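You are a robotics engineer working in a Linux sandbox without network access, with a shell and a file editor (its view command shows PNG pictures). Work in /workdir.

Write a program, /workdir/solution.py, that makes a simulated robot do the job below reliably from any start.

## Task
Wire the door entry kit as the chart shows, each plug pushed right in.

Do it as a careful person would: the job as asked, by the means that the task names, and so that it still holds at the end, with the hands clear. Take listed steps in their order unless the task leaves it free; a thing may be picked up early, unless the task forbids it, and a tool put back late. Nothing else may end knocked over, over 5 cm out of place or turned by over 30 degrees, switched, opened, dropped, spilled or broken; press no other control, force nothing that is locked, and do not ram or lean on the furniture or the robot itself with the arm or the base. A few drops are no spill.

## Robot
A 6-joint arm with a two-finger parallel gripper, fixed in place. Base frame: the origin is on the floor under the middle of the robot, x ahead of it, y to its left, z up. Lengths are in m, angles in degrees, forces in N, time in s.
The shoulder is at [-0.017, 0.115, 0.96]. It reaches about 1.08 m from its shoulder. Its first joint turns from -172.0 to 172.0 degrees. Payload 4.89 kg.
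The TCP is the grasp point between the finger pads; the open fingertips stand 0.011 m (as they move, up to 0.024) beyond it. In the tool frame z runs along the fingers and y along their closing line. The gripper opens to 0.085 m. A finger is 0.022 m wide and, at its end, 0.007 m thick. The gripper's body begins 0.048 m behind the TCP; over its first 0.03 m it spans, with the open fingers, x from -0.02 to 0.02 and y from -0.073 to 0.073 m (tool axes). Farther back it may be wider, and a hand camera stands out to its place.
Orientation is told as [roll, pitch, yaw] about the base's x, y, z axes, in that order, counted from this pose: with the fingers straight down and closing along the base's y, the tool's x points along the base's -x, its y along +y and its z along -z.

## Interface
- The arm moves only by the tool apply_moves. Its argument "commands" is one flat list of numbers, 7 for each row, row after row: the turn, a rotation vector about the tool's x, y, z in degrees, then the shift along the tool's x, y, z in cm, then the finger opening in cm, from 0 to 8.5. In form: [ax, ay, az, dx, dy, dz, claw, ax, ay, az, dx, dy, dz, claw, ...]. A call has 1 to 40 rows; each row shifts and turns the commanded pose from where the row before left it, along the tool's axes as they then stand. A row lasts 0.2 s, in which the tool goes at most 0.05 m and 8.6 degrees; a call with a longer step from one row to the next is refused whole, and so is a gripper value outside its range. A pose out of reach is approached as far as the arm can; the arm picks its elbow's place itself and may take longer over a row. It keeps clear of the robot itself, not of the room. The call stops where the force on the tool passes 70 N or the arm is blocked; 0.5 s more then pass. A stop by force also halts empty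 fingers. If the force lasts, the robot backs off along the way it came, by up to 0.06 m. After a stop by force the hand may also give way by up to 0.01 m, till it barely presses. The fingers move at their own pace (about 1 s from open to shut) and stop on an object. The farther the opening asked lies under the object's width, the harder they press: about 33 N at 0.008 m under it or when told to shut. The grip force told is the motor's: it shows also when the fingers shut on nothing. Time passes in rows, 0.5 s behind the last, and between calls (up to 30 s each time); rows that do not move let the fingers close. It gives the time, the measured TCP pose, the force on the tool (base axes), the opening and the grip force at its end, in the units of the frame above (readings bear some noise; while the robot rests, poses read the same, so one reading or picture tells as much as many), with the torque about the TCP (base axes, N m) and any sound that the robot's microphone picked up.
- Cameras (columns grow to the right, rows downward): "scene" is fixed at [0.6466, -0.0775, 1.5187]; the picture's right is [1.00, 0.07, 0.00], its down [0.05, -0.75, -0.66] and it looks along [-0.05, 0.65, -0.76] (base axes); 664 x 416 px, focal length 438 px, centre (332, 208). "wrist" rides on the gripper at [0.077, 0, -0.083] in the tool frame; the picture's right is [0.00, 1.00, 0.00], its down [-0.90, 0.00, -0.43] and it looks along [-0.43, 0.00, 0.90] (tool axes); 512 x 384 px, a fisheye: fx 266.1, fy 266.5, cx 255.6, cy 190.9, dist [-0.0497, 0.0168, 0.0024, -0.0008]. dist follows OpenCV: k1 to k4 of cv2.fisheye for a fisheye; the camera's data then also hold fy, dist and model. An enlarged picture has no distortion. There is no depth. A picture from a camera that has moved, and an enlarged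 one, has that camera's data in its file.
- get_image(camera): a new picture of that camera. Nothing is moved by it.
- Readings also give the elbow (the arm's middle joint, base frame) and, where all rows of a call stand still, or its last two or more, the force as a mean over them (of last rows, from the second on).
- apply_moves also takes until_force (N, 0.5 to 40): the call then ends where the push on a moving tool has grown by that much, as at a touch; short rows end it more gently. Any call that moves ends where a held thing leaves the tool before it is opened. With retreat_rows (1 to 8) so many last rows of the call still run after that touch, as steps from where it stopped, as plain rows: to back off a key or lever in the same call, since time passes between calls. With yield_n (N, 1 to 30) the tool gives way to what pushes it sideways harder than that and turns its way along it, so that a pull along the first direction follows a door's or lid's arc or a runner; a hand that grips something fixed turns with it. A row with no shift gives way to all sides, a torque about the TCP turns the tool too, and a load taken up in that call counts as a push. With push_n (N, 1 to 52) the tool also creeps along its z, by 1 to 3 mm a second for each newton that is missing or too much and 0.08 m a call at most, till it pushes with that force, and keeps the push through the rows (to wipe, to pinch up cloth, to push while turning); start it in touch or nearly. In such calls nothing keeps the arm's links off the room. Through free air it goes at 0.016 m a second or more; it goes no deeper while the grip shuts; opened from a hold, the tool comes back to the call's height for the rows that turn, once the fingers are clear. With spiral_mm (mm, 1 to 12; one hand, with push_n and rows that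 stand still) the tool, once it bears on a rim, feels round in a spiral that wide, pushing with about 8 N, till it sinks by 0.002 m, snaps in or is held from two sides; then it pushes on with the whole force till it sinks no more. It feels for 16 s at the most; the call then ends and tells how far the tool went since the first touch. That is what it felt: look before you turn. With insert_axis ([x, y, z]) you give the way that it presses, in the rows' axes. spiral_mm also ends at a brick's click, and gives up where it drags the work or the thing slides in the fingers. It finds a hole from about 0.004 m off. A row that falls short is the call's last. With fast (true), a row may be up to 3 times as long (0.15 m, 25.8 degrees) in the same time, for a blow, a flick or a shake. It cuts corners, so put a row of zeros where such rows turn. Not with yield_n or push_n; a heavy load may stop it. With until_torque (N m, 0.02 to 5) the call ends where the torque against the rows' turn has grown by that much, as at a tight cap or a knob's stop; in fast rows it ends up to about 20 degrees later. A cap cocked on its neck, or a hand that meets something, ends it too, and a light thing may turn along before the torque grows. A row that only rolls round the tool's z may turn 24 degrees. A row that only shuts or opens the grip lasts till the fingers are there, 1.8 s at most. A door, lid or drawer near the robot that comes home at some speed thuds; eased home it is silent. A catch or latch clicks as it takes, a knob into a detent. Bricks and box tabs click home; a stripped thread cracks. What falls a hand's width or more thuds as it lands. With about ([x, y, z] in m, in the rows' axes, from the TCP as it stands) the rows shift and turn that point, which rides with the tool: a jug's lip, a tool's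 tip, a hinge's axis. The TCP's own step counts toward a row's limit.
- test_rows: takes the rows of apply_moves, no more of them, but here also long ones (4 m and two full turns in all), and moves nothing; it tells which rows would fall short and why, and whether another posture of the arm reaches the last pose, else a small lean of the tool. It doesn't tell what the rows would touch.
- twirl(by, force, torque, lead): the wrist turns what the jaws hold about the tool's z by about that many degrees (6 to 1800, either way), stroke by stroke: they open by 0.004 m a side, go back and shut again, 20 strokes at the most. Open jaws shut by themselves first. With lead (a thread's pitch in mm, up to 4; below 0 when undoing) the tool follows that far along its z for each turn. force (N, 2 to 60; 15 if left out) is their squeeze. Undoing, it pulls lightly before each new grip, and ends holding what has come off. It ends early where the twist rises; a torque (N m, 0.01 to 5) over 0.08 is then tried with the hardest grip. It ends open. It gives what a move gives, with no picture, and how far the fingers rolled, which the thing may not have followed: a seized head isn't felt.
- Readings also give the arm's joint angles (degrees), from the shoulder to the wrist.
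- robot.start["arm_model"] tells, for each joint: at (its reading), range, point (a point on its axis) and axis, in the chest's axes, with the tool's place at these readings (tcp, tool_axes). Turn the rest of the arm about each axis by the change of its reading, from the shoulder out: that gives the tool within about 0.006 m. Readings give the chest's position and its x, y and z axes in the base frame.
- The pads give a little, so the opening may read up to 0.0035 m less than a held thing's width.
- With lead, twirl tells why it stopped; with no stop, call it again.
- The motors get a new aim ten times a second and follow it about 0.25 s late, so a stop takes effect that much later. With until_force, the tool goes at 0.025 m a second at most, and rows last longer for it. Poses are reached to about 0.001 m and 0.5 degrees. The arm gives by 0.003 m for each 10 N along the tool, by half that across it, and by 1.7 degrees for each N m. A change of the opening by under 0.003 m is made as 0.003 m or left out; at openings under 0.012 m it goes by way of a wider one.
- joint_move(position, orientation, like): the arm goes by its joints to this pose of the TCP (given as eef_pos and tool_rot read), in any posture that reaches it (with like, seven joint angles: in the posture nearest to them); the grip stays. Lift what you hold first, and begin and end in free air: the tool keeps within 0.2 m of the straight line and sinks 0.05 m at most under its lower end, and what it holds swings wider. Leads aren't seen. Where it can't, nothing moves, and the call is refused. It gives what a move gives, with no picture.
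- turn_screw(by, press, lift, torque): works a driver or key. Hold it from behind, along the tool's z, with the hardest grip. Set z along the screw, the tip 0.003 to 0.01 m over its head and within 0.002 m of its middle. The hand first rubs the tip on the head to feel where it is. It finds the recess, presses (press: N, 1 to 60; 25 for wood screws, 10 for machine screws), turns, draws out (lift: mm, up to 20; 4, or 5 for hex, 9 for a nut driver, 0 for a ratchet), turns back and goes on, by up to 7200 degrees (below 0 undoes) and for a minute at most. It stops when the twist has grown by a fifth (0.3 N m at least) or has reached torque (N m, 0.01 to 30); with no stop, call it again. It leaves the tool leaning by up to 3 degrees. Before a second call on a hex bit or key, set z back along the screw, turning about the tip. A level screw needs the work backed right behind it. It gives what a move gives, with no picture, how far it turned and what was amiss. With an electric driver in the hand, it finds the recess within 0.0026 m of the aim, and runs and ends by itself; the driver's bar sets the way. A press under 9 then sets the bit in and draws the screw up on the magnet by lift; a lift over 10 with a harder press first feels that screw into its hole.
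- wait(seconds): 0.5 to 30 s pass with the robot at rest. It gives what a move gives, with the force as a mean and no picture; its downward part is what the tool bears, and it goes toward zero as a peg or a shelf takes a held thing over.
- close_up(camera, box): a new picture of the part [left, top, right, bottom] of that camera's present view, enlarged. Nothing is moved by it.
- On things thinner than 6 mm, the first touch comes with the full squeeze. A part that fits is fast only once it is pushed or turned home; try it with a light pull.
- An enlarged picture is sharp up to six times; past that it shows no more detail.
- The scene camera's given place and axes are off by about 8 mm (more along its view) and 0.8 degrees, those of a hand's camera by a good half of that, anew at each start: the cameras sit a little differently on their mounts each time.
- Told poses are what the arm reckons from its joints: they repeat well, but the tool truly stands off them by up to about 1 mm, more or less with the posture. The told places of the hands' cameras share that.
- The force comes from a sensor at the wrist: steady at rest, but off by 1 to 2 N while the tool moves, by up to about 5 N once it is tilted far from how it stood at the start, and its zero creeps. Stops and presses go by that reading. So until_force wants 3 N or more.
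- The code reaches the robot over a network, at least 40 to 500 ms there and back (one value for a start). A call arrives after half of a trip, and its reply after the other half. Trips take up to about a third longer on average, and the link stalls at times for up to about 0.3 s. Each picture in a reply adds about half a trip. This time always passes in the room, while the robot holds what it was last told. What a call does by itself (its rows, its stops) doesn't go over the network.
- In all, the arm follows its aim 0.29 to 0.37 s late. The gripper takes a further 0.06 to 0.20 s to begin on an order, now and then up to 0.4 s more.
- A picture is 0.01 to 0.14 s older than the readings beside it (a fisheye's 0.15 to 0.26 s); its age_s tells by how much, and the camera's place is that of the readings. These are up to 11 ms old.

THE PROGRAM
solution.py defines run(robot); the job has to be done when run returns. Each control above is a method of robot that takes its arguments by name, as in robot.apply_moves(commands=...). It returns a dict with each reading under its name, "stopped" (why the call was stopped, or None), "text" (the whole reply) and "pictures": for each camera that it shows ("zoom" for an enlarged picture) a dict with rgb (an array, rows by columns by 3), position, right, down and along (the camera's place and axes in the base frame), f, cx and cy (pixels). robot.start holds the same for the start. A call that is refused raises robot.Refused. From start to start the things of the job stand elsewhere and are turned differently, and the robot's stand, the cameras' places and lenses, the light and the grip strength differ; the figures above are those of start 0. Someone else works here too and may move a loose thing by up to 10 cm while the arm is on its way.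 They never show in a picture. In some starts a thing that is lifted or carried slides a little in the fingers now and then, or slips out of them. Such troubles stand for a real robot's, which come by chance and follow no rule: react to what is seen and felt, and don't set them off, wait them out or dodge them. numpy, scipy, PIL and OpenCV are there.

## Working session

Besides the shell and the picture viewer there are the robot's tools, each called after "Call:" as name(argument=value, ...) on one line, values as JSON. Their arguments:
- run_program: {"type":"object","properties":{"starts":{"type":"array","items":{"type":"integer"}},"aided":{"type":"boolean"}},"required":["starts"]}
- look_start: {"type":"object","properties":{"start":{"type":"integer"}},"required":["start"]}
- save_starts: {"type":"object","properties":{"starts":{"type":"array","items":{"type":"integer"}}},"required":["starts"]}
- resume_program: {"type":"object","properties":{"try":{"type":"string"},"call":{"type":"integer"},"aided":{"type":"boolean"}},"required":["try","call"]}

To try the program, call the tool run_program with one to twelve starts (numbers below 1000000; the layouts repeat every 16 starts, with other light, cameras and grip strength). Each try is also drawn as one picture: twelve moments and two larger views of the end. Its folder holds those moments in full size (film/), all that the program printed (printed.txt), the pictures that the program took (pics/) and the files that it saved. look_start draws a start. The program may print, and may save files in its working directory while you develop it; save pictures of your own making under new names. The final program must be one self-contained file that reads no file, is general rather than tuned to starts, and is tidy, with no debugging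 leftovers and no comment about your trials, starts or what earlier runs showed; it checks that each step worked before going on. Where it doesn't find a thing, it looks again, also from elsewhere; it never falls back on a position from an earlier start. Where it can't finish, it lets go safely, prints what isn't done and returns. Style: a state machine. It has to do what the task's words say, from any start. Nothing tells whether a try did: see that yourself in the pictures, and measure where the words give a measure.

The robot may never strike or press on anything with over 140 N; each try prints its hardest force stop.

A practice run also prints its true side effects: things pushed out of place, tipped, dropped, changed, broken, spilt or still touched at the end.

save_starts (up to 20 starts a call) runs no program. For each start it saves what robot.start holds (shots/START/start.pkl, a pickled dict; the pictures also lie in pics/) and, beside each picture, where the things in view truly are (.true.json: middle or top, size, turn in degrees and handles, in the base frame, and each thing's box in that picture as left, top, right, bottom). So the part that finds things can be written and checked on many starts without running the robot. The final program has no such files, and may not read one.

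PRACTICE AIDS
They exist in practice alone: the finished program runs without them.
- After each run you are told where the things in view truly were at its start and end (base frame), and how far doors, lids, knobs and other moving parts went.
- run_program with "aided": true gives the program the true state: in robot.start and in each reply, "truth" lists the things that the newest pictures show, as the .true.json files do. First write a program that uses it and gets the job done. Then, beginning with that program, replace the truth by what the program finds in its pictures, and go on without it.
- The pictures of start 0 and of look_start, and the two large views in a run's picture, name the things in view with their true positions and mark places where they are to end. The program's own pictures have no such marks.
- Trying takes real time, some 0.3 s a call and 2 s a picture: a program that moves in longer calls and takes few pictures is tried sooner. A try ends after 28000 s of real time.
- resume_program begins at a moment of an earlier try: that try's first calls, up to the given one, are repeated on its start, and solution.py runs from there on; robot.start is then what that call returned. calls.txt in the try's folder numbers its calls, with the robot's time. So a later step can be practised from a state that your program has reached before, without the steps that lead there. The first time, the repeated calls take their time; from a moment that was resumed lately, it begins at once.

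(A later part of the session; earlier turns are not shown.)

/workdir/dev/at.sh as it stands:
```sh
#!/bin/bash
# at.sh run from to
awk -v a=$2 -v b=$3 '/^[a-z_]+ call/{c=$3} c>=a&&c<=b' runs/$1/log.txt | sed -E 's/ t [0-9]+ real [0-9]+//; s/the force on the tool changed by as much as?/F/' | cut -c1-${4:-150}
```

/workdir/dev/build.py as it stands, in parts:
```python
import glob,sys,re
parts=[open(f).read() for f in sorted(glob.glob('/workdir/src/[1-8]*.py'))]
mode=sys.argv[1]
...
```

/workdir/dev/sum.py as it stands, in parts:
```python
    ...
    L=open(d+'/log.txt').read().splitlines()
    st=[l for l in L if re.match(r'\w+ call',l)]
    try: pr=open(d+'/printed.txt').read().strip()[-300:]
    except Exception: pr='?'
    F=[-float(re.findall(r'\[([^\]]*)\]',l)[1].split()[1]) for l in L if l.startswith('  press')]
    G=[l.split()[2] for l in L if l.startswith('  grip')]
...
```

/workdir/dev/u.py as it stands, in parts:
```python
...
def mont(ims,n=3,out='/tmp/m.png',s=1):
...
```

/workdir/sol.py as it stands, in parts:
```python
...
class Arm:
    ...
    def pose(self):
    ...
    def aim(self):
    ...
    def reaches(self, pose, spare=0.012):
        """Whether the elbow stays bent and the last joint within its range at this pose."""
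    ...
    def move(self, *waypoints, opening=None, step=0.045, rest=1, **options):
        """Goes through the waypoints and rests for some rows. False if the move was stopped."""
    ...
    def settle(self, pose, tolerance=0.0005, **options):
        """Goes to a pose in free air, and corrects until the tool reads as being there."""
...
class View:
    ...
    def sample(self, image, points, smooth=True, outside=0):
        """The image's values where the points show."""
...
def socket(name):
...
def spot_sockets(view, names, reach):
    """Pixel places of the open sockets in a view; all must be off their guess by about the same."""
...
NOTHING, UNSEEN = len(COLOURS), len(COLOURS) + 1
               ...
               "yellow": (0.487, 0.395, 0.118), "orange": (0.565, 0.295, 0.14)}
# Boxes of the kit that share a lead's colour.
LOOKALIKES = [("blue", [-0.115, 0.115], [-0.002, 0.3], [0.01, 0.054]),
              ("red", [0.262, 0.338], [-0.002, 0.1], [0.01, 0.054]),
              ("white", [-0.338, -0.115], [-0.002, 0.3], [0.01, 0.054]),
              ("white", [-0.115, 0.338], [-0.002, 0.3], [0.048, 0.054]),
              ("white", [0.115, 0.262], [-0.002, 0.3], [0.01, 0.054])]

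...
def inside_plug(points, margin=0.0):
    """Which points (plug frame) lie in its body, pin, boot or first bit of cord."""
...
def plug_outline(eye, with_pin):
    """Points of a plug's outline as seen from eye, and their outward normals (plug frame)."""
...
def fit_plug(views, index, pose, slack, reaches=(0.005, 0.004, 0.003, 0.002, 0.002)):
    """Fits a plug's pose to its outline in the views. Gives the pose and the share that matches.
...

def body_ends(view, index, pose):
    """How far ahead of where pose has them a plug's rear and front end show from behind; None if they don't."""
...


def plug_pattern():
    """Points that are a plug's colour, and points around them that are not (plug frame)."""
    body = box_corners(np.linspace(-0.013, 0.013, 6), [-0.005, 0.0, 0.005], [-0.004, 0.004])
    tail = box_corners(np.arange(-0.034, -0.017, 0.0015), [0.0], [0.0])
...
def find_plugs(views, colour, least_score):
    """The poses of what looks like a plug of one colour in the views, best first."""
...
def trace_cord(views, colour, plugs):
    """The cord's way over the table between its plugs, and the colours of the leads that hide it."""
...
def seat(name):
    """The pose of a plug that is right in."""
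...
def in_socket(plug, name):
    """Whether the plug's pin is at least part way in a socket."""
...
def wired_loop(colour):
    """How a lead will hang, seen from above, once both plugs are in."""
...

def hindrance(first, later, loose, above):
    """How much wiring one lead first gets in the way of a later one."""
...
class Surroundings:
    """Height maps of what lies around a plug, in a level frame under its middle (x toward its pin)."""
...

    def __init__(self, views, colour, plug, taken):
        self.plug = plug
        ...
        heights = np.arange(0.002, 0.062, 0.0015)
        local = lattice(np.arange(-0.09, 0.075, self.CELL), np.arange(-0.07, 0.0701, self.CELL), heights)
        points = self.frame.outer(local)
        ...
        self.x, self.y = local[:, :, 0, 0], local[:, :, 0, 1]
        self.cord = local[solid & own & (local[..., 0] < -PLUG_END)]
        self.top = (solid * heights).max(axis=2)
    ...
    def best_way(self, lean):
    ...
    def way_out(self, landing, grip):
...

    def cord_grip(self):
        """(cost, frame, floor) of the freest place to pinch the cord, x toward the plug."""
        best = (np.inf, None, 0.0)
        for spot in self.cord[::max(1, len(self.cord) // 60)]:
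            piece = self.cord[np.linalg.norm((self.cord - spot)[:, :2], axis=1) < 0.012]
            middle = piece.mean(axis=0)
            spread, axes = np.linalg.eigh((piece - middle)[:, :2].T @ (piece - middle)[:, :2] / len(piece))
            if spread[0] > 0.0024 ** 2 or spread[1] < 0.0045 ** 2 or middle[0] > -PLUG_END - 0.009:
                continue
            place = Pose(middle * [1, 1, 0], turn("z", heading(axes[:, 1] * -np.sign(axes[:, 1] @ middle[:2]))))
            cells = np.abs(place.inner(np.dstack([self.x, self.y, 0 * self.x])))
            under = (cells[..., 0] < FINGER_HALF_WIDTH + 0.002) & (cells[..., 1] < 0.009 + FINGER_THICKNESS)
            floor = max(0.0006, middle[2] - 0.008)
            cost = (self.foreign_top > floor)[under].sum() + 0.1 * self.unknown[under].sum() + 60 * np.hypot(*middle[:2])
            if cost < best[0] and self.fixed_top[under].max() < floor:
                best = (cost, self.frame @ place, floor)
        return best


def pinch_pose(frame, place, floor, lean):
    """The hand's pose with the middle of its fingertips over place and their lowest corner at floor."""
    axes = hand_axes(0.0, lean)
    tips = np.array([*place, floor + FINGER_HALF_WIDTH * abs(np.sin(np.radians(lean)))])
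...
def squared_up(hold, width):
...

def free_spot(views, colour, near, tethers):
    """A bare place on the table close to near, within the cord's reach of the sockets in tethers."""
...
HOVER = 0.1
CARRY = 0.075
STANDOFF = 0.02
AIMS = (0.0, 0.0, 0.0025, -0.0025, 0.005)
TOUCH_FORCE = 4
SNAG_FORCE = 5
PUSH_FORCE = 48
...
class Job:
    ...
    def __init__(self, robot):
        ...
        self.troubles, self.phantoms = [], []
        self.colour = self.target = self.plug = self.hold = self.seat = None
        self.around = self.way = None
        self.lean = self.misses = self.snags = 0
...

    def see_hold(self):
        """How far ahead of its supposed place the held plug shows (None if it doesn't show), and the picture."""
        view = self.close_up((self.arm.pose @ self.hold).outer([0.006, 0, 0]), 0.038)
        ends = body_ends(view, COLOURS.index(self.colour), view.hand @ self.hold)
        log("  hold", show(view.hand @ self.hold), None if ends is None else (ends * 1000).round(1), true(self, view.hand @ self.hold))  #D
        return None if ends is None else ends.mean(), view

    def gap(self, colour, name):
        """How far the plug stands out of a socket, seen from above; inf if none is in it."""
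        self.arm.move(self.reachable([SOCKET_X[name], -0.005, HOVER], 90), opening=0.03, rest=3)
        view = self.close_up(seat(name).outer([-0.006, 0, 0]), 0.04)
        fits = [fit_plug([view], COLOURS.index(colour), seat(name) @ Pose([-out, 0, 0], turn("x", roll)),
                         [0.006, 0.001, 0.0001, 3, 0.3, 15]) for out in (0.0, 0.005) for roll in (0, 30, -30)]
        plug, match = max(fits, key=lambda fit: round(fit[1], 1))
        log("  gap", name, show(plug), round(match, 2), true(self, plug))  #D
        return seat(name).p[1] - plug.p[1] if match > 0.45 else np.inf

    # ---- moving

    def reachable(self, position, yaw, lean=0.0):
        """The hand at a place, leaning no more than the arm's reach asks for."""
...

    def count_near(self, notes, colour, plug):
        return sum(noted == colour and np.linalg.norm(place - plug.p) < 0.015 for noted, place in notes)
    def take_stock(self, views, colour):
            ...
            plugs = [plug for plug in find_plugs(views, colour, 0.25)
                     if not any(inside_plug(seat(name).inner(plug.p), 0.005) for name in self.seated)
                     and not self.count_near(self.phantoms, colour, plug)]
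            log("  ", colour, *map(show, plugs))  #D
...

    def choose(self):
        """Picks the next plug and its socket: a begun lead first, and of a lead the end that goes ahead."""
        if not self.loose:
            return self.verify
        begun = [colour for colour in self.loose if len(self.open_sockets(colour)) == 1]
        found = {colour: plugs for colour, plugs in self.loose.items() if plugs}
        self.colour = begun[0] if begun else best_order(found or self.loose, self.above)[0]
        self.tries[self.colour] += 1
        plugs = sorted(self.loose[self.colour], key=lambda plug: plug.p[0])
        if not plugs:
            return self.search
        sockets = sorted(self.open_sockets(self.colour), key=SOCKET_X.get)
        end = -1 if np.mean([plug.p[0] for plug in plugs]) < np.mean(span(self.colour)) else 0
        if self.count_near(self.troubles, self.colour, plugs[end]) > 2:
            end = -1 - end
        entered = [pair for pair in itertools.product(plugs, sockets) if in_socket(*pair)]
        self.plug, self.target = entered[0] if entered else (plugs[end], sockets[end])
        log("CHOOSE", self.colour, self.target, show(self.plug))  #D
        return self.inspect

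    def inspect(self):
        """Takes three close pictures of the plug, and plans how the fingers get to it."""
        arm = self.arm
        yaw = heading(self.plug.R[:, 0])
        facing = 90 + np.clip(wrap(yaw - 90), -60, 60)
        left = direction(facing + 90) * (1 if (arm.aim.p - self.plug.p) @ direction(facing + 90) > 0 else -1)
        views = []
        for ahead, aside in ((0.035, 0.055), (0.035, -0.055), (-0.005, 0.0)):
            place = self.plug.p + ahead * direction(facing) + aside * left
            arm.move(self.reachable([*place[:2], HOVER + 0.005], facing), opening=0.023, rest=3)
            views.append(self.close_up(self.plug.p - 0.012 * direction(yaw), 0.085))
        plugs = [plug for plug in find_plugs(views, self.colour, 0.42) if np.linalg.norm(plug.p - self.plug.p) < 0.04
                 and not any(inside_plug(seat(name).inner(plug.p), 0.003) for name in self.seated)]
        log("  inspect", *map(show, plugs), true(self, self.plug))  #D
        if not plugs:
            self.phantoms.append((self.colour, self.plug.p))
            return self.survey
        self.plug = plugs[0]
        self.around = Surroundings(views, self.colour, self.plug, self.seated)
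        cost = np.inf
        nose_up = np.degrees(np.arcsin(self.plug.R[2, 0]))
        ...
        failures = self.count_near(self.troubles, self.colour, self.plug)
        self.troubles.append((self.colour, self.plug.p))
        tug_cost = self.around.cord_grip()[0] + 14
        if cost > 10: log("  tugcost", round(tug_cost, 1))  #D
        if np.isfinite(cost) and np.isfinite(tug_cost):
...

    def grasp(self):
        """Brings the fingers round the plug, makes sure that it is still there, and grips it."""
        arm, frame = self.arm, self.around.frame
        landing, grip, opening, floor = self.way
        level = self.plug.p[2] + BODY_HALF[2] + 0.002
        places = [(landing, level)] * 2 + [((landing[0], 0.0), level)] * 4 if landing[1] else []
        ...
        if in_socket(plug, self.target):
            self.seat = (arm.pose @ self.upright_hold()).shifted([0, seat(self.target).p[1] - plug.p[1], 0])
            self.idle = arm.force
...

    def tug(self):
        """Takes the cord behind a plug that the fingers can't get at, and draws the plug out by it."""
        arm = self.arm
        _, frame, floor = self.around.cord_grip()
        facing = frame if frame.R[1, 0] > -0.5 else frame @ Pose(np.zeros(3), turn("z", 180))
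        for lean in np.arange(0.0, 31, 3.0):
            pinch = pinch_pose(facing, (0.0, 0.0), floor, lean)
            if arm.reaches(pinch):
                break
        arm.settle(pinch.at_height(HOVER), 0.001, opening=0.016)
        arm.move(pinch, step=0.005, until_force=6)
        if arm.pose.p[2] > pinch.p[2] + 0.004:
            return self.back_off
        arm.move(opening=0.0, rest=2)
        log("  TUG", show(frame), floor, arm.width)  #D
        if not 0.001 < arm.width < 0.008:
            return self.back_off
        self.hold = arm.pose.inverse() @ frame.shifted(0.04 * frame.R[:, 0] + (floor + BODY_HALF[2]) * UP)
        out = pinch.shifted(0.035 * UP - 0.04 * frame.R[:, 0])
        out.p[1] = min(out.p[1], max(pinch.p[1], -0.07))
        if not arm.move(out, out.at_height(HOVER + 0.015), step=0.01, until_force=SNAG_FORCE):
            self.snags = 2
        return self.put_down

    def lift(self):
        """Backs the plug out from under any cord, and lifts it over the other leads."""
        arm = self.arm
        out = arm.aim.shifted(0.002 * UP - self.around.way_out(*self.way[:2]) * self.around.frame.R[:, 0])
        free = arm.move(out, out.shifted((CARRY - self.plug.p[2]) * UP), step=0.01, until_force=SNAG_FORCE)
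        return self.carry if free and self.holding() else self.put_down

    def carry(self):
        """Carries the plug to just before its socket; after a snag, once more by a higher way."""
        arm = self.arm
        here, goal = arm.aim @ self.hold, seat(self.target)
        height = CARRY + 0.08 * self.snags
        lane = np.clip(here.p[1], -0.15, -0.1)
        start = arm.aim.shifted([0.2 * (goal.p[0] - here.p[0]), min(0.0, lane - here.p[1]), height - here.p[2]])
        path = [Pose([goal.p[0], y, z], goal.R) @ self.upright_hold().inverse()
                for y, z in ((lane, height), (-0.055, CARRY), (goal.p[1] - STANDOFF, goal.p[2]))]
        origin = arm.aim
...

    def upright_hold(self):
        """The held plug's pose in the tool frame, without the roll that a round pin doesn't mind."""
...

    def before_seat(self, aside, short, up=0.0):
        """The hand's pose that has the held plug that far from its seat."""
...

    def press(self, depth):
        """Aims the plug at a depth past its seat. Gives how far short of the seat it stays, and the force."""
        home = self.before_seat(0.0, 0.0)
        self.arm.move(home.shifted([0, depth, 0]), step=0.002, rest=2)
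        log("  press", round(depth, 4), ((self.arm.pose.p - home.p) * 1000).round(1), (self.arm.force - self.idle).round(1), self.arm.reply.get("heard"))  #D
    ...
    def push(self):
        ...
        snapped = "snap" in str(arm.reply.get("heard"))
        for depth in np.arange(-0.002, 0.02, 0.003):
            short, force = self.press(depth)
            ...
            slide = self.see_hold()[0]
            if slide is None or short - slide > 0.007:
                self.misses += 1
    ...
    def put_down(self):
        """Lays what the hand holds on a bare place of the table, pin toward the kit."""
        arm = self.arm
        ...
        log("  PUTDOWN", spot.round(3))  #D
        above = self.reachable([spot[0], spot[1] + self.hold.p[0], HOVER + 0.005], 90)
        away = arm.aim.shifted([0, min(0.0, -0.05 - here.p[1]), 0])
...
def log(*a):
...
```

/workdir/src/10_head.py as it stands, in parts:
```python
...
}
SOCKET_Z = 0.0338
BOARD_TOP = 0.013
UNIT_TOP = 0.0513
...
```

```bash
cd /workdir && cp -r src src_v2 && cat > /tmp/p.py <<'E'
from dev.ed import sub
f='src/80_job.py'
s=open(f).read()
def rep(a,b,t):
    global s
    i=s.index(a);j=s.index(b,i+5);s=s[:i]+t+s[j:]
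rep('    def see_hold(self):','    def gap(self','''    def see_hold(self):
        """How far from its supposed place the held plug shows (None if it doesn't show), and the picture."""
        view = self.close_up((self.arm.pose @ self.hold).outer([0.006, 0, 0]), 0.038)
        slide = body_offset(view, COLOURS.index(self.colour), view.hand @ self.hold)
        log("  hold", show(view.hand @ self.hold), None if slide is None else (body_offset.last * 1000).round(1), true(self, view.hand @ self.hold))  #D
        return slide, view

    def look_around(self, plug):
        """Three close pictures of a plug, from its two sides and from behind."""
        yaw = heading(plug.R[:, 0])
        facing = 90 + np.clip(wrap(yaw - 90), -60, 60)
        left = direction(facing + 90) * (1 if (self.arm.aim.p - plug.p) @ direction(facing + 90) > 0 else -1)
        views = []
        for ahead, aside in ((0.035, 0.055), (0.035, -0.055), (-0.005, 0.0)):
            place = plug.p + ahead * direction(facing) + aside * left
            self.arm.move(self.reachable([*place[:2], HOVER + 0.005], facing), opening=0.023, rest=3)
            views.append(self.close_up(plug.p - 0.012 * direction(yaw), 0.085))
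        return views

''')
rep('    def choose(self):','    def grasp(self','''    def choose(self):
        """Picks the next lead, a begun one first, and the socket that its next plug goes to."""
        if not self.loose:
            return self.verify
        begun = [colour for colour in self.loose if len(self.open_sockets(colour)) == 1]
        found = {colour: plugs for colour, plugs in self.loose.items() if plugs}
        self.colour = begun[0] if begun else best_order(found or self.loose, self.above)[0]
        self.tries[self.colour] += 1
        self.candidates = sorted(self.loose[self.colour], key=lambda plug: plug.p[1])
        sockets = self.open_sockets(self.colour)
        self.target, self.spot = (sockets[0], None) if begun else layout(self.views, self.colour)
        for plug, name in itertools.product(self.loose[self.colour], sockets):
            if in_socket(plug, name):
                self.candidates, self.target, self.spot = [plug], name, None
        log("CHOOSE", self.colour, self.target, self.spot)  #D
        return self.inspect if self.candidates else self.search

    def lean_for(self, plug):
        """The least lean of the hand with which it reaches both a plug and the target socket."""
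        frame = Pose(plug.p * [1, 1, 0], turn("z", heading(plug.R[:, 0])))
        for lean in np.arange(np.clip(np.degrees(np.arcsin(plug.R[2, 0])), 0, 30), 31, 2.0):
            pinch = pinch_pose(frame, (0.0, 0.0), plug.p[2] - BODY_HALF[2], lean)
            pushing = seat(self.target).shifted([0, 0.012, 0]) @ squared_up(pinch.inverse() @ plug, 0).inverse()
            if all(map(self.arm.reaches, (pinch, pinch.at_height(HOVER), pushing, pushing.at_height(HOVER)))):
                return lean
        return None

    def inspect(self):
        """Looks closely at the lead's plugs, and plans the easiest way for the fingers to one of them."""
        least, seen = np.inf, []
        for rough in self.candidates:
            views = self.look_around(rough)
            plugs = [plug for plug in find_plugs(views, self.colour, 0.42)
                     if np.linalg.norm(plug.p - rough.p) < 0.04 and not self.is_seated(plug)]
            log("  inspect", *map(show, plugs), true(self, rough))  #D
            if not plugs:
                self.phantoms.append((self.colour, rough.p))
            for plug in plugs[:2]:
                seen.append(plug)
                lean = self.lean_for(plug)
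                if lean is None:
                    continue
                around = Surroundings(views, self.colour, plug, self.seated, 0.09)
                cost, *way = around.best_way(lean)
                log("  way", round(cost, 1), (np.hstack(way) * 1000).round(1), "lean", round(lean, 1))  #D
                cost += 6 * self.count_near(self.troubles, self.colour, plug)
                if cost < least:
                    least, self.plug, self.around, self.way, self.lean = cost, plug, around, way, lean
            if least < 2:
                break
        if seen and least > 12:
            views = sorted(self.views, key=lambda view: abs(view.camera.p[0] - seen[0].p[0]))[:3]
            cost, self.cord = Surroundings(views, self.colour, seen[0], self.seated, 0.19).cord_grip()
            log("  tugcost", round(cost, 1))  #D
            if np.isfinite(cost) and 6 + cost + 6 * self.count_near(self.troubles, self.colour, self.cord) < least:
                return self.tug
        return self.grasp if np.isfinite(least) else self.survey

''')
s=s.replace('''            for plug in plugs[:2]:
''','''            for plug in plugs[:1]:
''')
rep('    def tug(self):','    def carry(self','''    def tug(self):
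        """Pinches the cord of a plug that the fingers can't get at, and draws the plug out by it."""
        arm, cord = self.arm, self.cord
        self.troubles.append((self.colour, cord.p))
        facing = cord if cord.R[1, 0] > -0.5 else cord @ Pose(np.zeros(3), turn("z", 180))
        for lean in np.arange(0.0, 31, 3.0):
            pinch = pinch_pose(facing, (0.0, 0.0), 0.0006, lean)
            if arm.reaches(pinch):
                break
        arm.settle(pinch.at_height(HOVER), 0.001, opening=0.016)
        arm.move(pinch, step=0.005, until_force=6)
        if arm.pose.p[2] > pinch.p[2] + 0.004:
            return self.back_off
        arm.move(opening=0.0, rest=2)
        log("  TUG", show(cord), arm.width)  #D
        if 0.001 < arm.width < 0.006:
            out = pinch.shifted(0.04 * UP - 0.08 * cord.R[:, 0])
            out.p[1] = np.clip(out.p[1], TABLE_EDGE + 0.01, -0.12)
            arm.move(pinch.shifted(0.03 * UP), out, step=0.01, until_force=SNAG_FORCE)
            arm.move(arm.aim.at_height(pinch.p[2] + 0.008), step=0.005, until_force=SNAG_FORCE)
        return self.back_off

    def lift(self):
        """Backs the plug out from under any cord, and lifts it over the other leads."""
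        arm = self.arm
        out = arm.aim.shifted(0.002 * UP - self.around.way_out(*self.way[:2]) * self.around.frame.R[:, 0])
        free = arm.move(out, out.shifted((CARRY - self.plug.p[2]) * UP), step=0.01, until_force=SNAG_FORCE)
        if not (free and self.holding()):
            return self.put_down
        return self.carry if self.spot is None else self.hoist

    def hoist(self):
        """Lifts the whole lead out from among the others, until it hangs free."""
        arm = self.arm
        x, y, _ = np.mean([plug.p for plug in self.candidates], axis=0)
        top = self.reachable([x, np.clip(y - 0.02, -0.16, -0.1), HOIST], heading(self.plug.R[:, 0]), self.lean)
        free = arm.move(top, step=0.02, until_force=SNAG_FORCE)
        if self.tries[self.colour] == 1: self.robot.get_image(camera="scene")  #D
        return self.lay_out if free and self.holding() else self.put_down

    def lay_out(self):
        """Sets the hanging plug on a bare place, and lays the cord from there toward the socket."""
        arm = self.arm
        yaw = heading(gate(self.target) - self.spot)
        over = self.reachable(self.spot + 0.02 * direction(yaw) + HOIST * UP, yaw, self.lean)
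        end = self.reachable(gate(self.target) + (HOVER + 0.02) * UP, yaw, self.lean)
        free = arm.move(over, step=0.015, rest=4) and arm.move(end, step=0.015)
        return self.carry if free and self.holding() else self.put_down

''')
rep('    def upright_hold(self):','    def before_seat','')
s=s.replace('self.upright_hold()','self.hold')
rep('    def before_seat(self','    def press(self','''    def before_seat(self, short, aside=0.0):
        """The hand's pose that has the held plug that far from its seat."""
        return self.seat.shifted([aside, -short, 0]) @ self.hold.inverse()

    def align(self):
        """Looks at plug and socket together, to line the pin up with the hole."""
        arm = self.arm
        self.seat = seat(self.target)
        arm.settle(self.before_seat(STANDOFF), 0.002, step=0.005)
        slide, view = self.see_hold()
        if slide is None or abs(slide[0]) > 0.009 or not self.holding() or self.misses >= len(AIMS):
            return self.put_down
        self.hold = self.hold @ Pose(slide, np.eye(3))
        for place in spot_sockets(view, [self.target], (0.003, 0.003)).values():
            ray = view.ray(*place)
            self.seat = self.seat.shifted(view.camera.p - ray * view.camera.p[1] / ray[1] - socket(self.target))
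        log("  socket", ((self.seat.p - seat(self.target).p) * 1000).round(1))  #D
        return self.feel if abs(slide[0]) > 0.0025 or self.misses == 1 else self.enter

    def feel(self):
        """Touches the face beside the hole: that tells how far the plug has slid along the camera's sight."""
        arm = self.arm
        arm.move(self.before_seat(STANDOFF, 0.008), step=0.005, rest=2)
        arm.move(self.before_seat(0.0, 0.008), step=0.001, rest=0, until_force=4)
        ahead = (self.before_seat(PIN_LENGTH).p - arm.pose.p)[1]
        arm.move(self.before_seat(STANDOFF, 0.008), step=0.005)
        sight = self.hold.p - CAMERA_AT
        self.hold = self.hold.shifted(ahead * sight / (sight @ self.hold.R[:, 0]))
        log("  FEEL", round(ahead * 1000, 1), show(self.hold))  #D
        return self.enter if abs(ahead) < 0.009 and self.hold.p[2] < FINGER_TIP else self.put_down

    def enter(self):
        """Feeds the pin in; if it stays on the rim, aims anew."""
        arm = self.arm
        self.seat = self.seat.shifted(AIMS[self.misses] * UP)
        if not arm.reaches(self.before_seat(-0.007), 0.003) or self.before_seat(0.0).R[1, 2] < -0.3:
            return self.put_down
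        arm.settle(self.before_seat(PIN_LENGTH + 0.0025), step=0.005)
        self.idle = arm.force
        if self.press(-0.003)[0] < 0.0076:
            return self.push
        self.misses += 1
        log("  MISS")  #D
        return self.align

''')
s=s.replace('home = self.before_seat(0.0, 0.0)\n        self.arm.move(home.shifted([0, depth, 0]),','home = self.before_seat(0.0)\n        self.arm.move(Pose(home.p + [0, depth, 0], self.arm.aim.R),')
s=s.replace('np.arange(-0.002, 0.02, 0.003)','np.arange(0.001, 0.02, 0.003)').replace('short - slide > 0.007','short - slide[0] > 0.007')
s=s.replace('AIMS = (0.0, 0.0, 0.0025, -0.0025, 0.005)\nTOUCH_FORCE = 4\n','AIMS = (0.0005, 0.0005, 0.003, -0.002)\n').replace('CARRY = 0.075\n','CARRY = 0.075\nHOIST = 0.43\n')
s=s.replace('''        landing, grip, opening, floor = self.way
''','''        self.troubles.append((self.colour, self.plug.p))
        landing, grip, opening, floor = self.way
''')
s=s.replace('''    def count_near(''','''    def is_seated(self, plug):
        return any(inside_plug(seat(name).inner(plug.p), 0.004) for name in self.seated)

    def count_near(''')
s=s.replace('''                     if not any(inside_plug(seat(name).inner(plug.p), 0.005) for name in self.seated)
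                     and not self.count_near''','''                     if not self.is_seated(plug) and not self.count_near''')
s=s.replace('self.around = self.way = None','self.candidates = self.spot = self.around = self.way = self.cord = None')
s=s.replace('''        above = self.reachable([spot[0], spot[1] + self.hold.p[0], HOVER + 0.005], 90)''','''        other = next(name for name in CHART[self.colour] if name != self.target)
        above = self.reachable(spot + (HOVER + 0.005) * UP, 90 - 45 * np.sign(spot[0] - SOCKET_X[other]), self.lean)''')
s=s.replace(", pin toward the kit.",".")
s=s.replace('''        fits = [fit_plug([view], COLOURS.index(colour), seat(name) @ Pose([-out, 0, 0], turn("x", roll)),
                         [0.006, 0.001, 0.0001, 3, 0.3, 15]) for out in (0.0, 0.005) for roll in (0, 30, -30)]''','''        fits = [fit_plug([view], COLOURS.index(colour), seat(name).shifted([0, -out, 0]),
                         [0.006, 0.001, 0.0001, 3, 0.3, 15]) for out in (0.0, 0.005)]''')
open(f,'w').write(s)

f='src/75_grasp.py'
s=open(f).read()
s=s.replace('plug, taken):','plug, taken, reach):').replace('np.arange(-0.09, 0.075, self.CELL), np.arange(-0.07, 0.0701, self.CELL)','np.arange(-reach, 0.075, self.CELL), np.arange(0.02 - reach, reach - 0.0199, self.CELL)')
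s=s.replace('self.cord = local[solid & own & (local[..., 0] < -PLUG_END)]','self.cord = local[solid & own & (heights < 0.009)]')
rep('    def cord_grip(self','\n\ndef pinch_pose','''    def cord_grip(self):
        """(cost, frame) of the freest place to pinch the cord on the table, x toward the plug."""
        best = (np.inf, None)
        for spot in self.cord[::max(1, len(self.cord) // 120)]:
            piece = self.cord[np.linalg.norm((self.cord - spot)[:, :2], axis=1) < 0.012, :2]
            middle = piece.mean(axis=0)
            spread, axes = np.linalg.eigh((piece - middle).T @ (piece - middle) / len(piece))
            if spread[0] > 0.0026 ** 2 or spread[1] < 0.005 ** 2 or np.hypot(*middle) < PLUG_END + 0.012:
                continue
            place = Pose([*middle, 0.0], turn("z", heading(axes[:, 1] * -np.sign(axes[:, 1] @ middle))))
            cells = np.abs(place.inner(np.dstack([self.x, self.y, 0 * self.x])))
            under = (cells[..., 0] < FINGER_HALF_WIDTH + 0.002) & (cells[..., 1] < 0.009 + FINGER_THICKNESS)
            cost = 0.3 * (self.foreign_top > 0)[under].sum() + 0.1 * self.unknown[under].sum() + 50 * np.hypot(*middle)
            if cost < best[0] and not self.fixed_top[under].any():
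                best = (cost, self.frame @ place)
        return best
''')
i=s.index('def free_spot')
s=s[:i]+'''def bare_table(views, colour):
    """Places in front of the kit where a plug can be laid, and how far each is from the other leads."""
    cell = 0.002
    floor = lattice(np.arange(-0.4, 0.4, cell), np.arange(TABLE_EDGE, -0.08, cell), [0.0])[:, :, 0]
    busy = np.abs(floor[..., 0]) > 0.395
    for view in views:
        labels = view.sample(view.labels, floor + 0.005 * UP, smooth=False, outside=UNSEEN)
        busy |= (labels < NOTHING) & (labels != COLOURS.index(colour)) & (np.abs(floor[..., 0] - view.camera.p[0]) < 0.12)
    strip = np.abs(floor[..., 1] + 0.175) < 0.045
    return floor[strip], np.minimum(ndimage.distance_transform_edt(~busy) * cell, 0.045)[strip]


def free_spot(views, colour, near, tethers):
    """A bare place on the table close to near, within the cord's reach of the sockets in tethers."""
    places, merit = bare_table(views, colour)
    merit -= 0.1 * np.linalg.norm((places - near)[:, :2], axis=1)
    for name in tethers:
        merit -= np.linalg.norm(places - socket(name), axis=1) > 0.26
    return places[merit.argmax()]


def gate(name):
    """The place on the table over which a plug turns in toward its socket."""
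    return np.array([SOCKET_X[name], -0.09, 0.0])


def layout(views, colour):
    """The socket that a lead goes to first, and a bare place toward the second one for its other plug."""
    places, room = bare_table(views, colour)
    options = []
    for first, second in itertools.permutations(CHART[colour]):
        away = places - gate(first)
        merit = room - 0.4 * np.abs(np.linalg.norm(away, axis=1) - 0.25)
        merit -= away[:, 0] * (SOCKET_X[second] - SOCKET_X[first]) < 0
        options.append((merit.max(), first, places[merit.argmax()]))
    return max(options)[1:]


'''
open(f,'w').write(s)

f='src/70_plan.py'
s=open(f).read()
i=s.index('def hindrance')
s=s[:i]+'''def hindrance(colour, plug):
    """How much a lead, once it is wired, gets in the way of the fingers at a loose plug."""
    depth = cv2.pointPolygonTest((wired_loop(colour) * 1000).astype(np.float32), tuple(plug.p[:2] * 1000), True) / 1000
    return 0.5 * (depth > 0) + (abs(depth) < 0.025) * np.interp(plug.p[1], [-0.12, -0.05], [2.0, 8.0])


def best_order(loose, above):
    """The order of the loose leads in which they get least in each other's way: upper ones first."""
    covers = {(first, later): np.array([hindrance(first, plug) for plug in loose[later]] or [0.0])
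              for first in COLOURS for later in loose}

    def trouble(order):
        total = 0.0
        for rank, colour in enumerate(order):
            cover = sum(covers[first, colour] * (first not in order[rank:]) for first in COLOURS)
            total += cover.min() + 0.25 * cover.max() + 2.0 * len(above.get(colour, set()) & set(order[rank:]))
        return total

    log("order", *[(o, round(trouble(o), 1)) for o in [min(itertools.permutations(loose), key=trouble)]], {k: v for k, v in above.items() if v})  #D
    return min(itertools.permutations(loose), key=trouble)


'''
open(f,'w').write(s)

f='src/60_plug.py'
s=open(f).read()
rep('def body_ends','\n\ndef plug_pattern','''def body_offset(view, index, pose):
    """How far ahead and aside of pose a plug's body shows from behind; None if it doesn't show."""
    cell = 0.0001
    along, across = np.arange(-0.05, 0.045, cell), np.arange(-0.0105, 0.0106, cell)
    plane = pose.outer(lattice(along, across, [0.0])[:, :, 0])
    own = view.sample(view.labels, plane, smooth=False, outside=UNSEEN) == index
    left, right = np.where(own, across, -1).max(axis=1), np.where(own, across, 1).min(axis=1)
    body = ndimage.binary_opening((left > 0.005) & (right < -0.005), np.ones(80))
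    if not body.any():
        return None
    eye = pose.inner(view.camera.p)
    points = plug_outline(eye, False)[0]
    shadows = (eye + (points - eye) * (eye[2] / (eye[2] - points[:, 2]))[:, None])[np.abs(points[:, 1]) > 0.0044, 0]
    rear = along[body.argmax()] - shadows.min()
    beside_pin = view.sample(view.rgb.astype(np.float32), plane)[:, np.abs(np.abs(across) - 0.0038) < 0.001]
    change = np.linalg.norm(ndimage.gaussian_filter1d(beside_pin.mean(axis=1), 4, axis=0, order=1), axis=1)
    offsets = along - shadows.max()
    front = offsets[(change * (np.abs(offsets - rear - 0.001) < 0.002)).argmax()]
    aside = np.clip(np.median((left + right)[body][20:80]) / 2, -0.001, 0.001)
    body_offset.last = np.array([rear, front, aside])  #D
    return np.array([(rear + front) / 2, aside, 0.0])
''')
open(f,'w').write(s)
sub('src/10_head.py','BOARD_TOP =','TABLE_EDGE = -0.276\nBOARD_TOP =')
sub('src/50_label.py','''[-0.002, 0.3], [0.01, 0.054])]''','''[-0.002, 0.3], [0.01, 0.054]),
              ("white", [-0.7, 0.7], [-0.5, TABLE_EDGE], [-0.001, 0.0])]''')
sub('src/50_label.py','# Boxes of the kit that share',"# Boxes of the kit, and the floor beyond the table, that share")
E
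PYTHONPATH=. python3 /tmp/p.py && python3 dev/build.py debug && python3 dev/build.py debug sol.py && cat > /tmp/e4.py <<'E'
import sys,re,time; sys.path.insert(0,'/workdir')
from dev.data import *
for d in ['runs/013_start9','runs/013_start1','runs/013_start7']:
    A=[];first=False
    for l in open(d+'/log.txt'):
        if re.match(r'\w+ call',l): p=int(l.split()[4])
        if l.startswith('CHOOSE'): col=l.split()[1];first=True
        if l.startswith('  hold') and first and len(A)<14:
            first=False
            B=np.array([float(x) for x in re.findall(r'\[([^\]]*)\]',l)[0].replace('|','').split()])
            e=Pose(B[:3]/1000,turn('ZYX',B[3:6]));v=views(d,[p+1])[0]
            body_offset(v,COLOURS.index(col),e);A.append(body_offset.last*1000)
    print(d,np.array(A)[:,2].round(2))
for d,p,c in (('runs/013_start1',208,'white'),('runs/013_start3',240,'green')):
    V=views(d,range(p+1,p+6));P=find_plugs(V,c,0.25);print(*map(show,P));pl=max([q for q in P if q.p[2]<0.02][:2],key=lambda q:q.p[1])
    t=time.time();vs=sorted(V,key=lambda v:abs(v.camera.p[0]-pl.p[0]))[:3]
    cost,fr=Surroundings(vs,c,pl,set(),0.19).cord_grip();print(cost,fr and show(fr),time.time()-t,layout(V,c))
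print(*map(show,find_plugs(views('runs/013_start11',[419,420,421]),'white',0.42)))
V=views('runs/013_start11',range(11,16));lo={c:find_plugs(V,c,0.25)[:2] for c in COLOURS};t=time.time();best_order(lo,{c:trace_cord(V,c,lo[c])[1] for c in lo});print(time.time()-t)
E
python3 /tmp/e4.py
```

```text
runs/013_start9 [0.75 0.75 0.7  0.67 0.6  0.25 0.77 0.6  0.55 0.62 0.6  0.6  0.65 0.42]
runs/013_start1 [0.32 0.5  0.3  0.1  0.25 0.05 0.35 0.3  0.35 0.5  0.07 0.2  0.2  0.3 ]
runs/013_start7 [0.6  0.45 0.5  0.8  0.75 0.7  0.6  0.67 0.6  0.6  0.65 0.5  0.6  0.5 ]
[-50.9 -97.0 9.5 | 157.9 -0.1 3.1 s0.71] [228.9 -31.7 8.8 | 86.7 1.8 -4.0 s0.61]
9.861907296733524 [100.7 -181.6 0.0 | -18.2 0.0 0.0] 0.6982321739196777 ('port 6', array([ 0.324, -0.178,  0.   ]))
[-246.3 -34.2 8.2 | 117.8 -2.4 6.0 s0.84]
9.926340992461164 [-66.7 -118.8 0.0 | -162.9 0.0 0.0] 0.5775434970855713 ('port 4', array([-0.216, -0.178,  0.   ]))
[48.8 -199.4 7.8 | 179.0 -0.5 -0.9 s1.00]
order (('red', 'orange', 'white', 'blue', 'green', 'yellow'), np.float64(5.3)) {'white': {'red'}}
0.3795599937438965
```

Call:
run_program(starts=[1,3,6,11], aided=true)

```text
start 1: the program ran to its end; ended at 976 s after 516 calls; force stops 0; side effects: none; picture: runs/014_start1/film.png
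truly, at the start (base frame, m): red lead middle [0.326, 0.591, 0.743]; red plug middle [0.366, 0.7, 0.747], turned -43.0 degrees; red plug middle [0.432, 0.639, 0.747], turned -43.0 degrees; blue lead middle [0.496, 0.414, 0.743]; blue plug middle [0.545, 0.517, 0.747], turned -47.0 degrees; blue plug middle [0.607, 0.452, 0.747], turned -53.0 degrees; green lead middle [0.227, 0.626, 0.743]; green plug middle [0.223, 0.742, 0.747], turned -21.0 degrees; green plug middle [0.307, 0.711, 0.747], turned -21.0 degrees; yellow lead middle [0.622, 0.188, 0.743]; yellow plug middle [0.689, 0.283, 0.747], turned -58.0 degrees; yellow plug middle [0.737, 0.207, 0.747], turned -58.0 degrees; orange lead middle [0.537, 0.309, 0.743]; orange plug middle [0.621, 0.394, 0.747], turned -63.0 degrees; orange plug middle [0.65, 0.31, 0.747], turned -68.0 degrees; white lead middle [0.388, 0.428, 0.743]
truly, at the end (base frame, m): red lead middle [0.36, 0.649, 0.763]; red plug middle [0.504, 0.631, 0.774], turned -46.0 degrees; red plug middle [0.356, 0.78, 0.774], turned 135.0 degrees; blue lead middle [0.413, 0.592, 0.755]; blue plug middle [0.408, 0.727, 0.774], turned -44.0 degrees; blue plug middle [0.555, 0.581, 0.774], turned -45.0 degrees; green lead middle [0.447, 0.55, 0.756]; green plug middle [0.458, 0.678, 0.774], turned -45.0 degrees; green plug middle [0.581, 0.556, 0.774], turned -45.0 degrees; yellow lead middle [0.548, 0.463, 0.759]; yellow plug middle [0.68, 0.456, 0.774], turned -45.0 degrees; yellow plug middle [0.53, 0.606, 0.774], turned -45.0 degrees; orange lead middle [0.618, 0.408, 0.76]; orange plug middle [0.73, 0.406, 0.774], turned -43.0 degrees; orange plug middle [0.606, 0.53, 0.774], turned -46.0 degrees; white lead middle [0.656, 0.361, 0.756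]
All six leads are wired.

start 3: the program ran to its end; ended at 969 s after 515 calls; force stops 0; side effects: none; picture: runs/014_start3/film.png
truly, at the start (base frame, m): red lead middle [0.409, 0.431, 0.744]; red plug middle [0.462, 0.541, 0.747], turned -47.0 degrees; red plug middle [0.517, 0.461, 0.747], turned -47.0 degrees; blue lead middle [0.591, 0.322, 0.743]; blue plug middle [0.607, 0.437, 0.747], turned -31.0 degrees; blue plug middle [0.684, 0.391, 0.747], turned -31.0 degrees; green lead middle [0.33, 0.589, 0.743]; green plug middle [0.407, 0.676, 0.747], turned -64.0 degrees; green plug middle [0.446, 0.595, 0.747], turned -64.0 degrees; yellow lead middle [0.664, 0.101, 0.741]; yellow plug middle [0.726, 0.199, 0.747], turned -55.0 degrees; yellow plug middle [0.778, 0.125, 0.747], turned -55.0 degrees; orange lead middle [0.675, 0.247, 0.743]; orange plug middle [0.712, 0.357, 0.747], turned -41.0 degrees; orange plug middle [0.78, 0.298, 0.747], turned -41.0 degrees; white lead middle [0.497, 0.431, 0.743]
truly, at the end (base frame, m): red lead middle [0.436, 0.568, 0.756]; red plug middle [0.427, 0.71, 0.774], turned -45.0 degrees; red plug middle [0.575, 0.562, 0.774], turned -46.0 degrees; blue lead middle [0.488, 0.515, 0.753]; blue plug middle [0.478, 0.656, 0.774], turned -44.0 degrees; blue plug middle [0.626, 0.51, 0.774], turned -46.0 degrees; green lead middle [0.516, 0.507, 0.763]; green plug middle [0.651, 0.484, 0.774], turned -45.0 degrees; green plug middle [0.528, 0.608, 0.774], turned -45.0 degrees; yellow lead middle [0.611, 0.393, 0.758]; yellow plug middle [0.601, 0.536, 0.774], turned -45.0 degrees; yellow plug middle [0.75, 0.386, 0.774], turned -46.0 degrees; orange lead middle [0.669, 0.327,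 0.754]; orange plug middle [0.676, 0.459, 0.774], turned -44.0 degrees; orange plug middle [0.8, 0.337, 0.774], turned -46.0 degrees; white lead middle [0.707, 0.307, 0.759]
All six leads are wired.

start 6: the program ran to its end; ended at 883 s after 513 calls; force stops 0; side effects: none; picture: runs/014_start6/film.png
truly, at the start (base frame, m): red lead middle [0.267, 0.639, 0.743]; red plug middle [0.335, 0.734, 0.747], turned -59.0 degrees; red plug middle [0.381, 0.657, 0.747], turned -59.0 degrees; blue lead middle [0.461, 0.51, 0.744]; blue plug middle [0.464, 0.625, 0.747], turned -26.0 degrees; blue plug middle [0.547, 0.589, 0.747], turned -25.0 degrees; green lead middle [0.244, 0.725, 0.744]; green plug middle [0.212, 0.837, 0.747], turned -7.0 degrees; green plug middle [0.302, 0.826, 0.747], turned -7.0 degrees; yellow lead middle [0.68, 0.316, 0.743]; yellow plug middle [0.748, 0.41, 0.747], turned -58.0 degrees; yellow plug middle [0.795, 0.334, 0.747], turned -58.0 degrees; orange lead middle [0.563, 0.41, 0.743]; orange plug middle [0.641, 0.496, 0.747], turned -65.0 degrees; orange plug middle [0.679, 0.414, 0.747], turned -65.0 degrees; white lead middle [0.414, 0.577, 0.743]
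truly, at the end (base frame, m): red lead middle [0.378, 0.711, 0.753]; red plug middle [0.504, 0.703, 0.774], turned -45.0 degrees; red plug middle [0.356, 0.851, 0.774], turned -45.0 degrees; blue lead middle [0.424, 0.658, 0.755]; blue plug middle [0.555, 0.652, 0.774], turned -44.0 degrees; blue plug middle [0.408, 0.799, 0.774], turned -45.0 degrees; green lead middle [0.452, 0.648, 0.763]; green plug middle [0.58, 0.626, 0.774], turned -45.0 degrees; green plug middle [0.457, 0.749, 0.774], turned -45.0 degrees; yellow lead middle [0.539, 0.541, 0.754]; yellow plug middle [0.68, 0.528, 0.774], turned -45.0 degrees; yellow plug middle [0.529, 0.677, 0.774], turned -46.0 degrees; orange lead middle [0.623, 0.469, 0.755]; orange plug middle [0.729, 0.477, 0.774], turned -43.0 degrees; orange plug middle [0.606, 0.601, 0.774], turned -46.0 degrees; white lead middle [0.653, 0.434, 0.757]
All six leads are wired.

start 11: the program ran to its end; ended at 991 s after 553 calls; force stops 0; side effects: none; picture: runs/014_start11/film.png
truly, at the start (base frame, m): red lead middle [0.398, 0.388, 0.743]; red plug middle [0.435, 0.496, 0.747], turned -41.0 degrees; red plug middle [0.504, 0.439, 0.747], turned -45.0 degrees; blue lead middle [0.582, 0.303, 0.743]; blue plug middle [0.59, 0.419, 0.747], turned -27.0 degrees; blue plug middle [0.67, 0.378, 0.747], turned -27.0 degrees; green lead middle [0.289, 0.599, 0.743]; green plug middle [0.347, 0.699, 0.747], turned -53.0 degrees; green plug middle [0.402, 0.628, 0.747], turned -53.0 degrees; yellow lead middle [0.801, 0.153, 0.743]; yellow plug middle [0.834, 0.264, 0.747], turned -39.0 degrees; yellow plug middle [0.904, 0.207, 0.747], turned -39.0 degrees; orange lead middle [0.688, 0.188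, 0.743]; orange plug middle [0.683, 0.304, 0.747], turned -20.0 degrees; orange plug middle [0.767, 0.273, 0.747], turned -20.0 degrees; white lead middle [0.465, 0.428, 0.743]
truly, at the end (base frame, m): red lead middle [0.428, 0.596, 0.762]; red plug middle [0.574, 0.562, 0.774], turned -48.0 degrees; red plug middle [0.426, 0.709, 0.773], turned 40.0 degrees; blue lead middle [0.491, 0.514, 0.755]; blue plug middle [0.478, 0.656, 0.774], turned -44.0 degrees; blue plug middle [0.626, 0.51, 0.774], turned -46.0 degrees; green lead middle [0.516, 0.497, 0.761]; green plug middle [0.652, 0.485, 0.774], turned -45.0 degrees; green plug middle [0.529, 0.608, 0.774], turned -45.0 degrees; yellow lead middle [0.611, 0.393, 0.757]; yellow plug middle [0.601, 0.536, 0.775], turned -45.0 degrees; yellow plug middle [0.75, 0.385, 0.775], turned -45.0 degrees; orange lead middle [0.668, 0.329, 0.754]; orange plug middle [0.677, 0.459, 0.774], turned -44.0 degrees; orange plug middle [0.8, 0.336, 0.774], turned -46.0 degrees; white lead middle [0.728, 0.293, 0.757]
All six leads are wired.
```

```bash
cd /workdir && python3 dev/sum.py '014_*' | cut -c1-1800
```

```text
== 014_start1 finish call 515 pic 168 t 973 real 1054 | All six leads are wired. | Fmax 23.2 grip ['44.1']
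    r:1, r:POW, o:5, o:STR, w:6, w:SOU slid[1.0, 3.7, 0.2]@236/77, b:REA, b:3, g:KEY, g:4, y:2, y:EXI
== 014_start3 finish call 514 pic 168 t 966 real 1069 | All six leads are wired. | Fmax 18.4 grip ['32.8']
    o:5, o:STR, w:6, w:SOU, b:REA, b:3, g:4, g:KEY, r:1, r:POW, y:EXI, y:2
== 014_start6 finish call 512 pic 168 t 881 real 1081 | All six leads are wired. | Fmax 21.1 grip ['30.8']
    o:5, o:STR, y:2, y:EXI, w:6, w:SOU, r:POW, r:1, b:REA, b:3, g:4, g:KEY
== 014_start11 finish call 552 pic 180 t 988 real 1102 | All six leads are wired. | Fmax 34.2 grip ['38.0']
    r:1, r:POW, o:5, o:STR, w:6, w:SOU, b:REA, b:3, g:4 <S 3: F b>@349/111 put_down@351/112 <S 6: F b>@351/112 back_off@353/112, g:4, g:KEY, y:EXI winf, y:2
```

```bash
cd /workdir && cp -r src src_v3 && dev/at.sh 014_start11 340 372 | grep -v "^   [a-z]" | cut -c1-140; python3 - <<'E'
import re,glob,numpy as np
for d in sorted(glob.glob('/workdir/runs/014_*')):
    spot=None;out=[]
    for l in open(d+'/log.txt'):
        if l.startswith('CHOOSE'):
            if '[' in l: spot=[float(x) for x in re.findall(r'\[([^\]]*)\]',l)[0].split()];sec=False
            else: sec=True
        if l.startswith('  inspect') and sec and '|' in l:
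            v=[float(x) for x in re.findall(r'\[([^\]s]*)',l)[0].replace('|','').split()];sec=False
            out.append('(%d,%d)>(%d,%d,%d|%d,%d,%d)'%(spot[0]*1000,spot[1]*1000,*v))
    print(*out)
from dev.u import *
mont(sorted(glob.glob('runs/014_start11/pics/*scene.png'))[1:7],3,s=0.7)
E
```

```text
grasp call 342 pic 110
  between [-260.5 -92.3 8.5 | 82.2 -2.5 2.2] 1.0
  grip 0.0139 37.6 3
lift call 348 pic 111
hoist call 349 pic 111
STOP row 3: F of 18 [  37.6   10.9 -285. ] [-0.3  2.4 -2.9]
put_down call 351 pic 112
  PUTDOWN [-0.33  -0.132  0.   ]
STOP row 6: F of 10 [40.4 23.7 23.6] [ 2.5  3.  -2.3]
back_off call 353 pic 112
survey call 354 pic 112
choose call 365 pic 117
order (('green', 'yellow'), np.float64(0.8)) {}
CHOOSE green port 4 [-0.216 -0.178  0.   ]
inspect call 365 pic 117
  inspect [-291.0 -104.0 8.5 | 106.4 -4.6 0.0 s0.79] T[-0.4, -0.3, -1.7] 90
  way 6.1 [ -2.  -26.   -2.   23.    2.8] lean 4.6
  inspect [-348.7 -77.0 8.2 | 91.3 -2.8 1.1 s0.99] T[-0.5, -0.3, -1.2] 90
  way 0.0 [-2.   0.  -2.  23.   2.5] lean 2.8
(-282,-220)>(-308,-228,10|-146,-3,-14) (322,-176)>(320,-215,8|-41,4,1) (322,-182)>(342,-196,9|-45,4,0) (8,-178)>(28,-201,7|6,-2,-1) (78,-178)>(92,-179,7|5,-2,-1) (180,-178)>(216,-204,6|-40,1,2)
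(-320,-190)>(-373,-197,10|-161,8,1) (270,-216)>(297,-213,7|-4,-1,-2) (286,-220)>(256,-247,6|-91,0,-1) (8,-178)>(37,-168,7|11,-1,0) (-216,-178)>(-246,-211,7|-153,0,-3) (-58,-216)>(-70,-222,7|-175,-1,0)
(324,-132)>(326,-121,6|15,0,-1) (312,-208)>(255,-201,15|149,29,0) (-10,-216)>(30,-213,8|24,0,12) (-222,-160)>(-245,-203,7|-147,1,-4) (-330,-160)>(-350,-154,7|169,0,-1) (-58,-216)>(-82,-224,7|-171,-1,0)
(312,-146)>(319,-187,7|-31,1,1) (180,-178)>(219,-212,7|-36,0,2) (324,-178)>(333,-202,7|-28,0,1) (-84,-216)>(-81,-230,7|-63,0,2) (4,-188)>(29,-220,6|-57,-1,7) (-216,-178)>(-245,-211,7|-132,0,-4)
```

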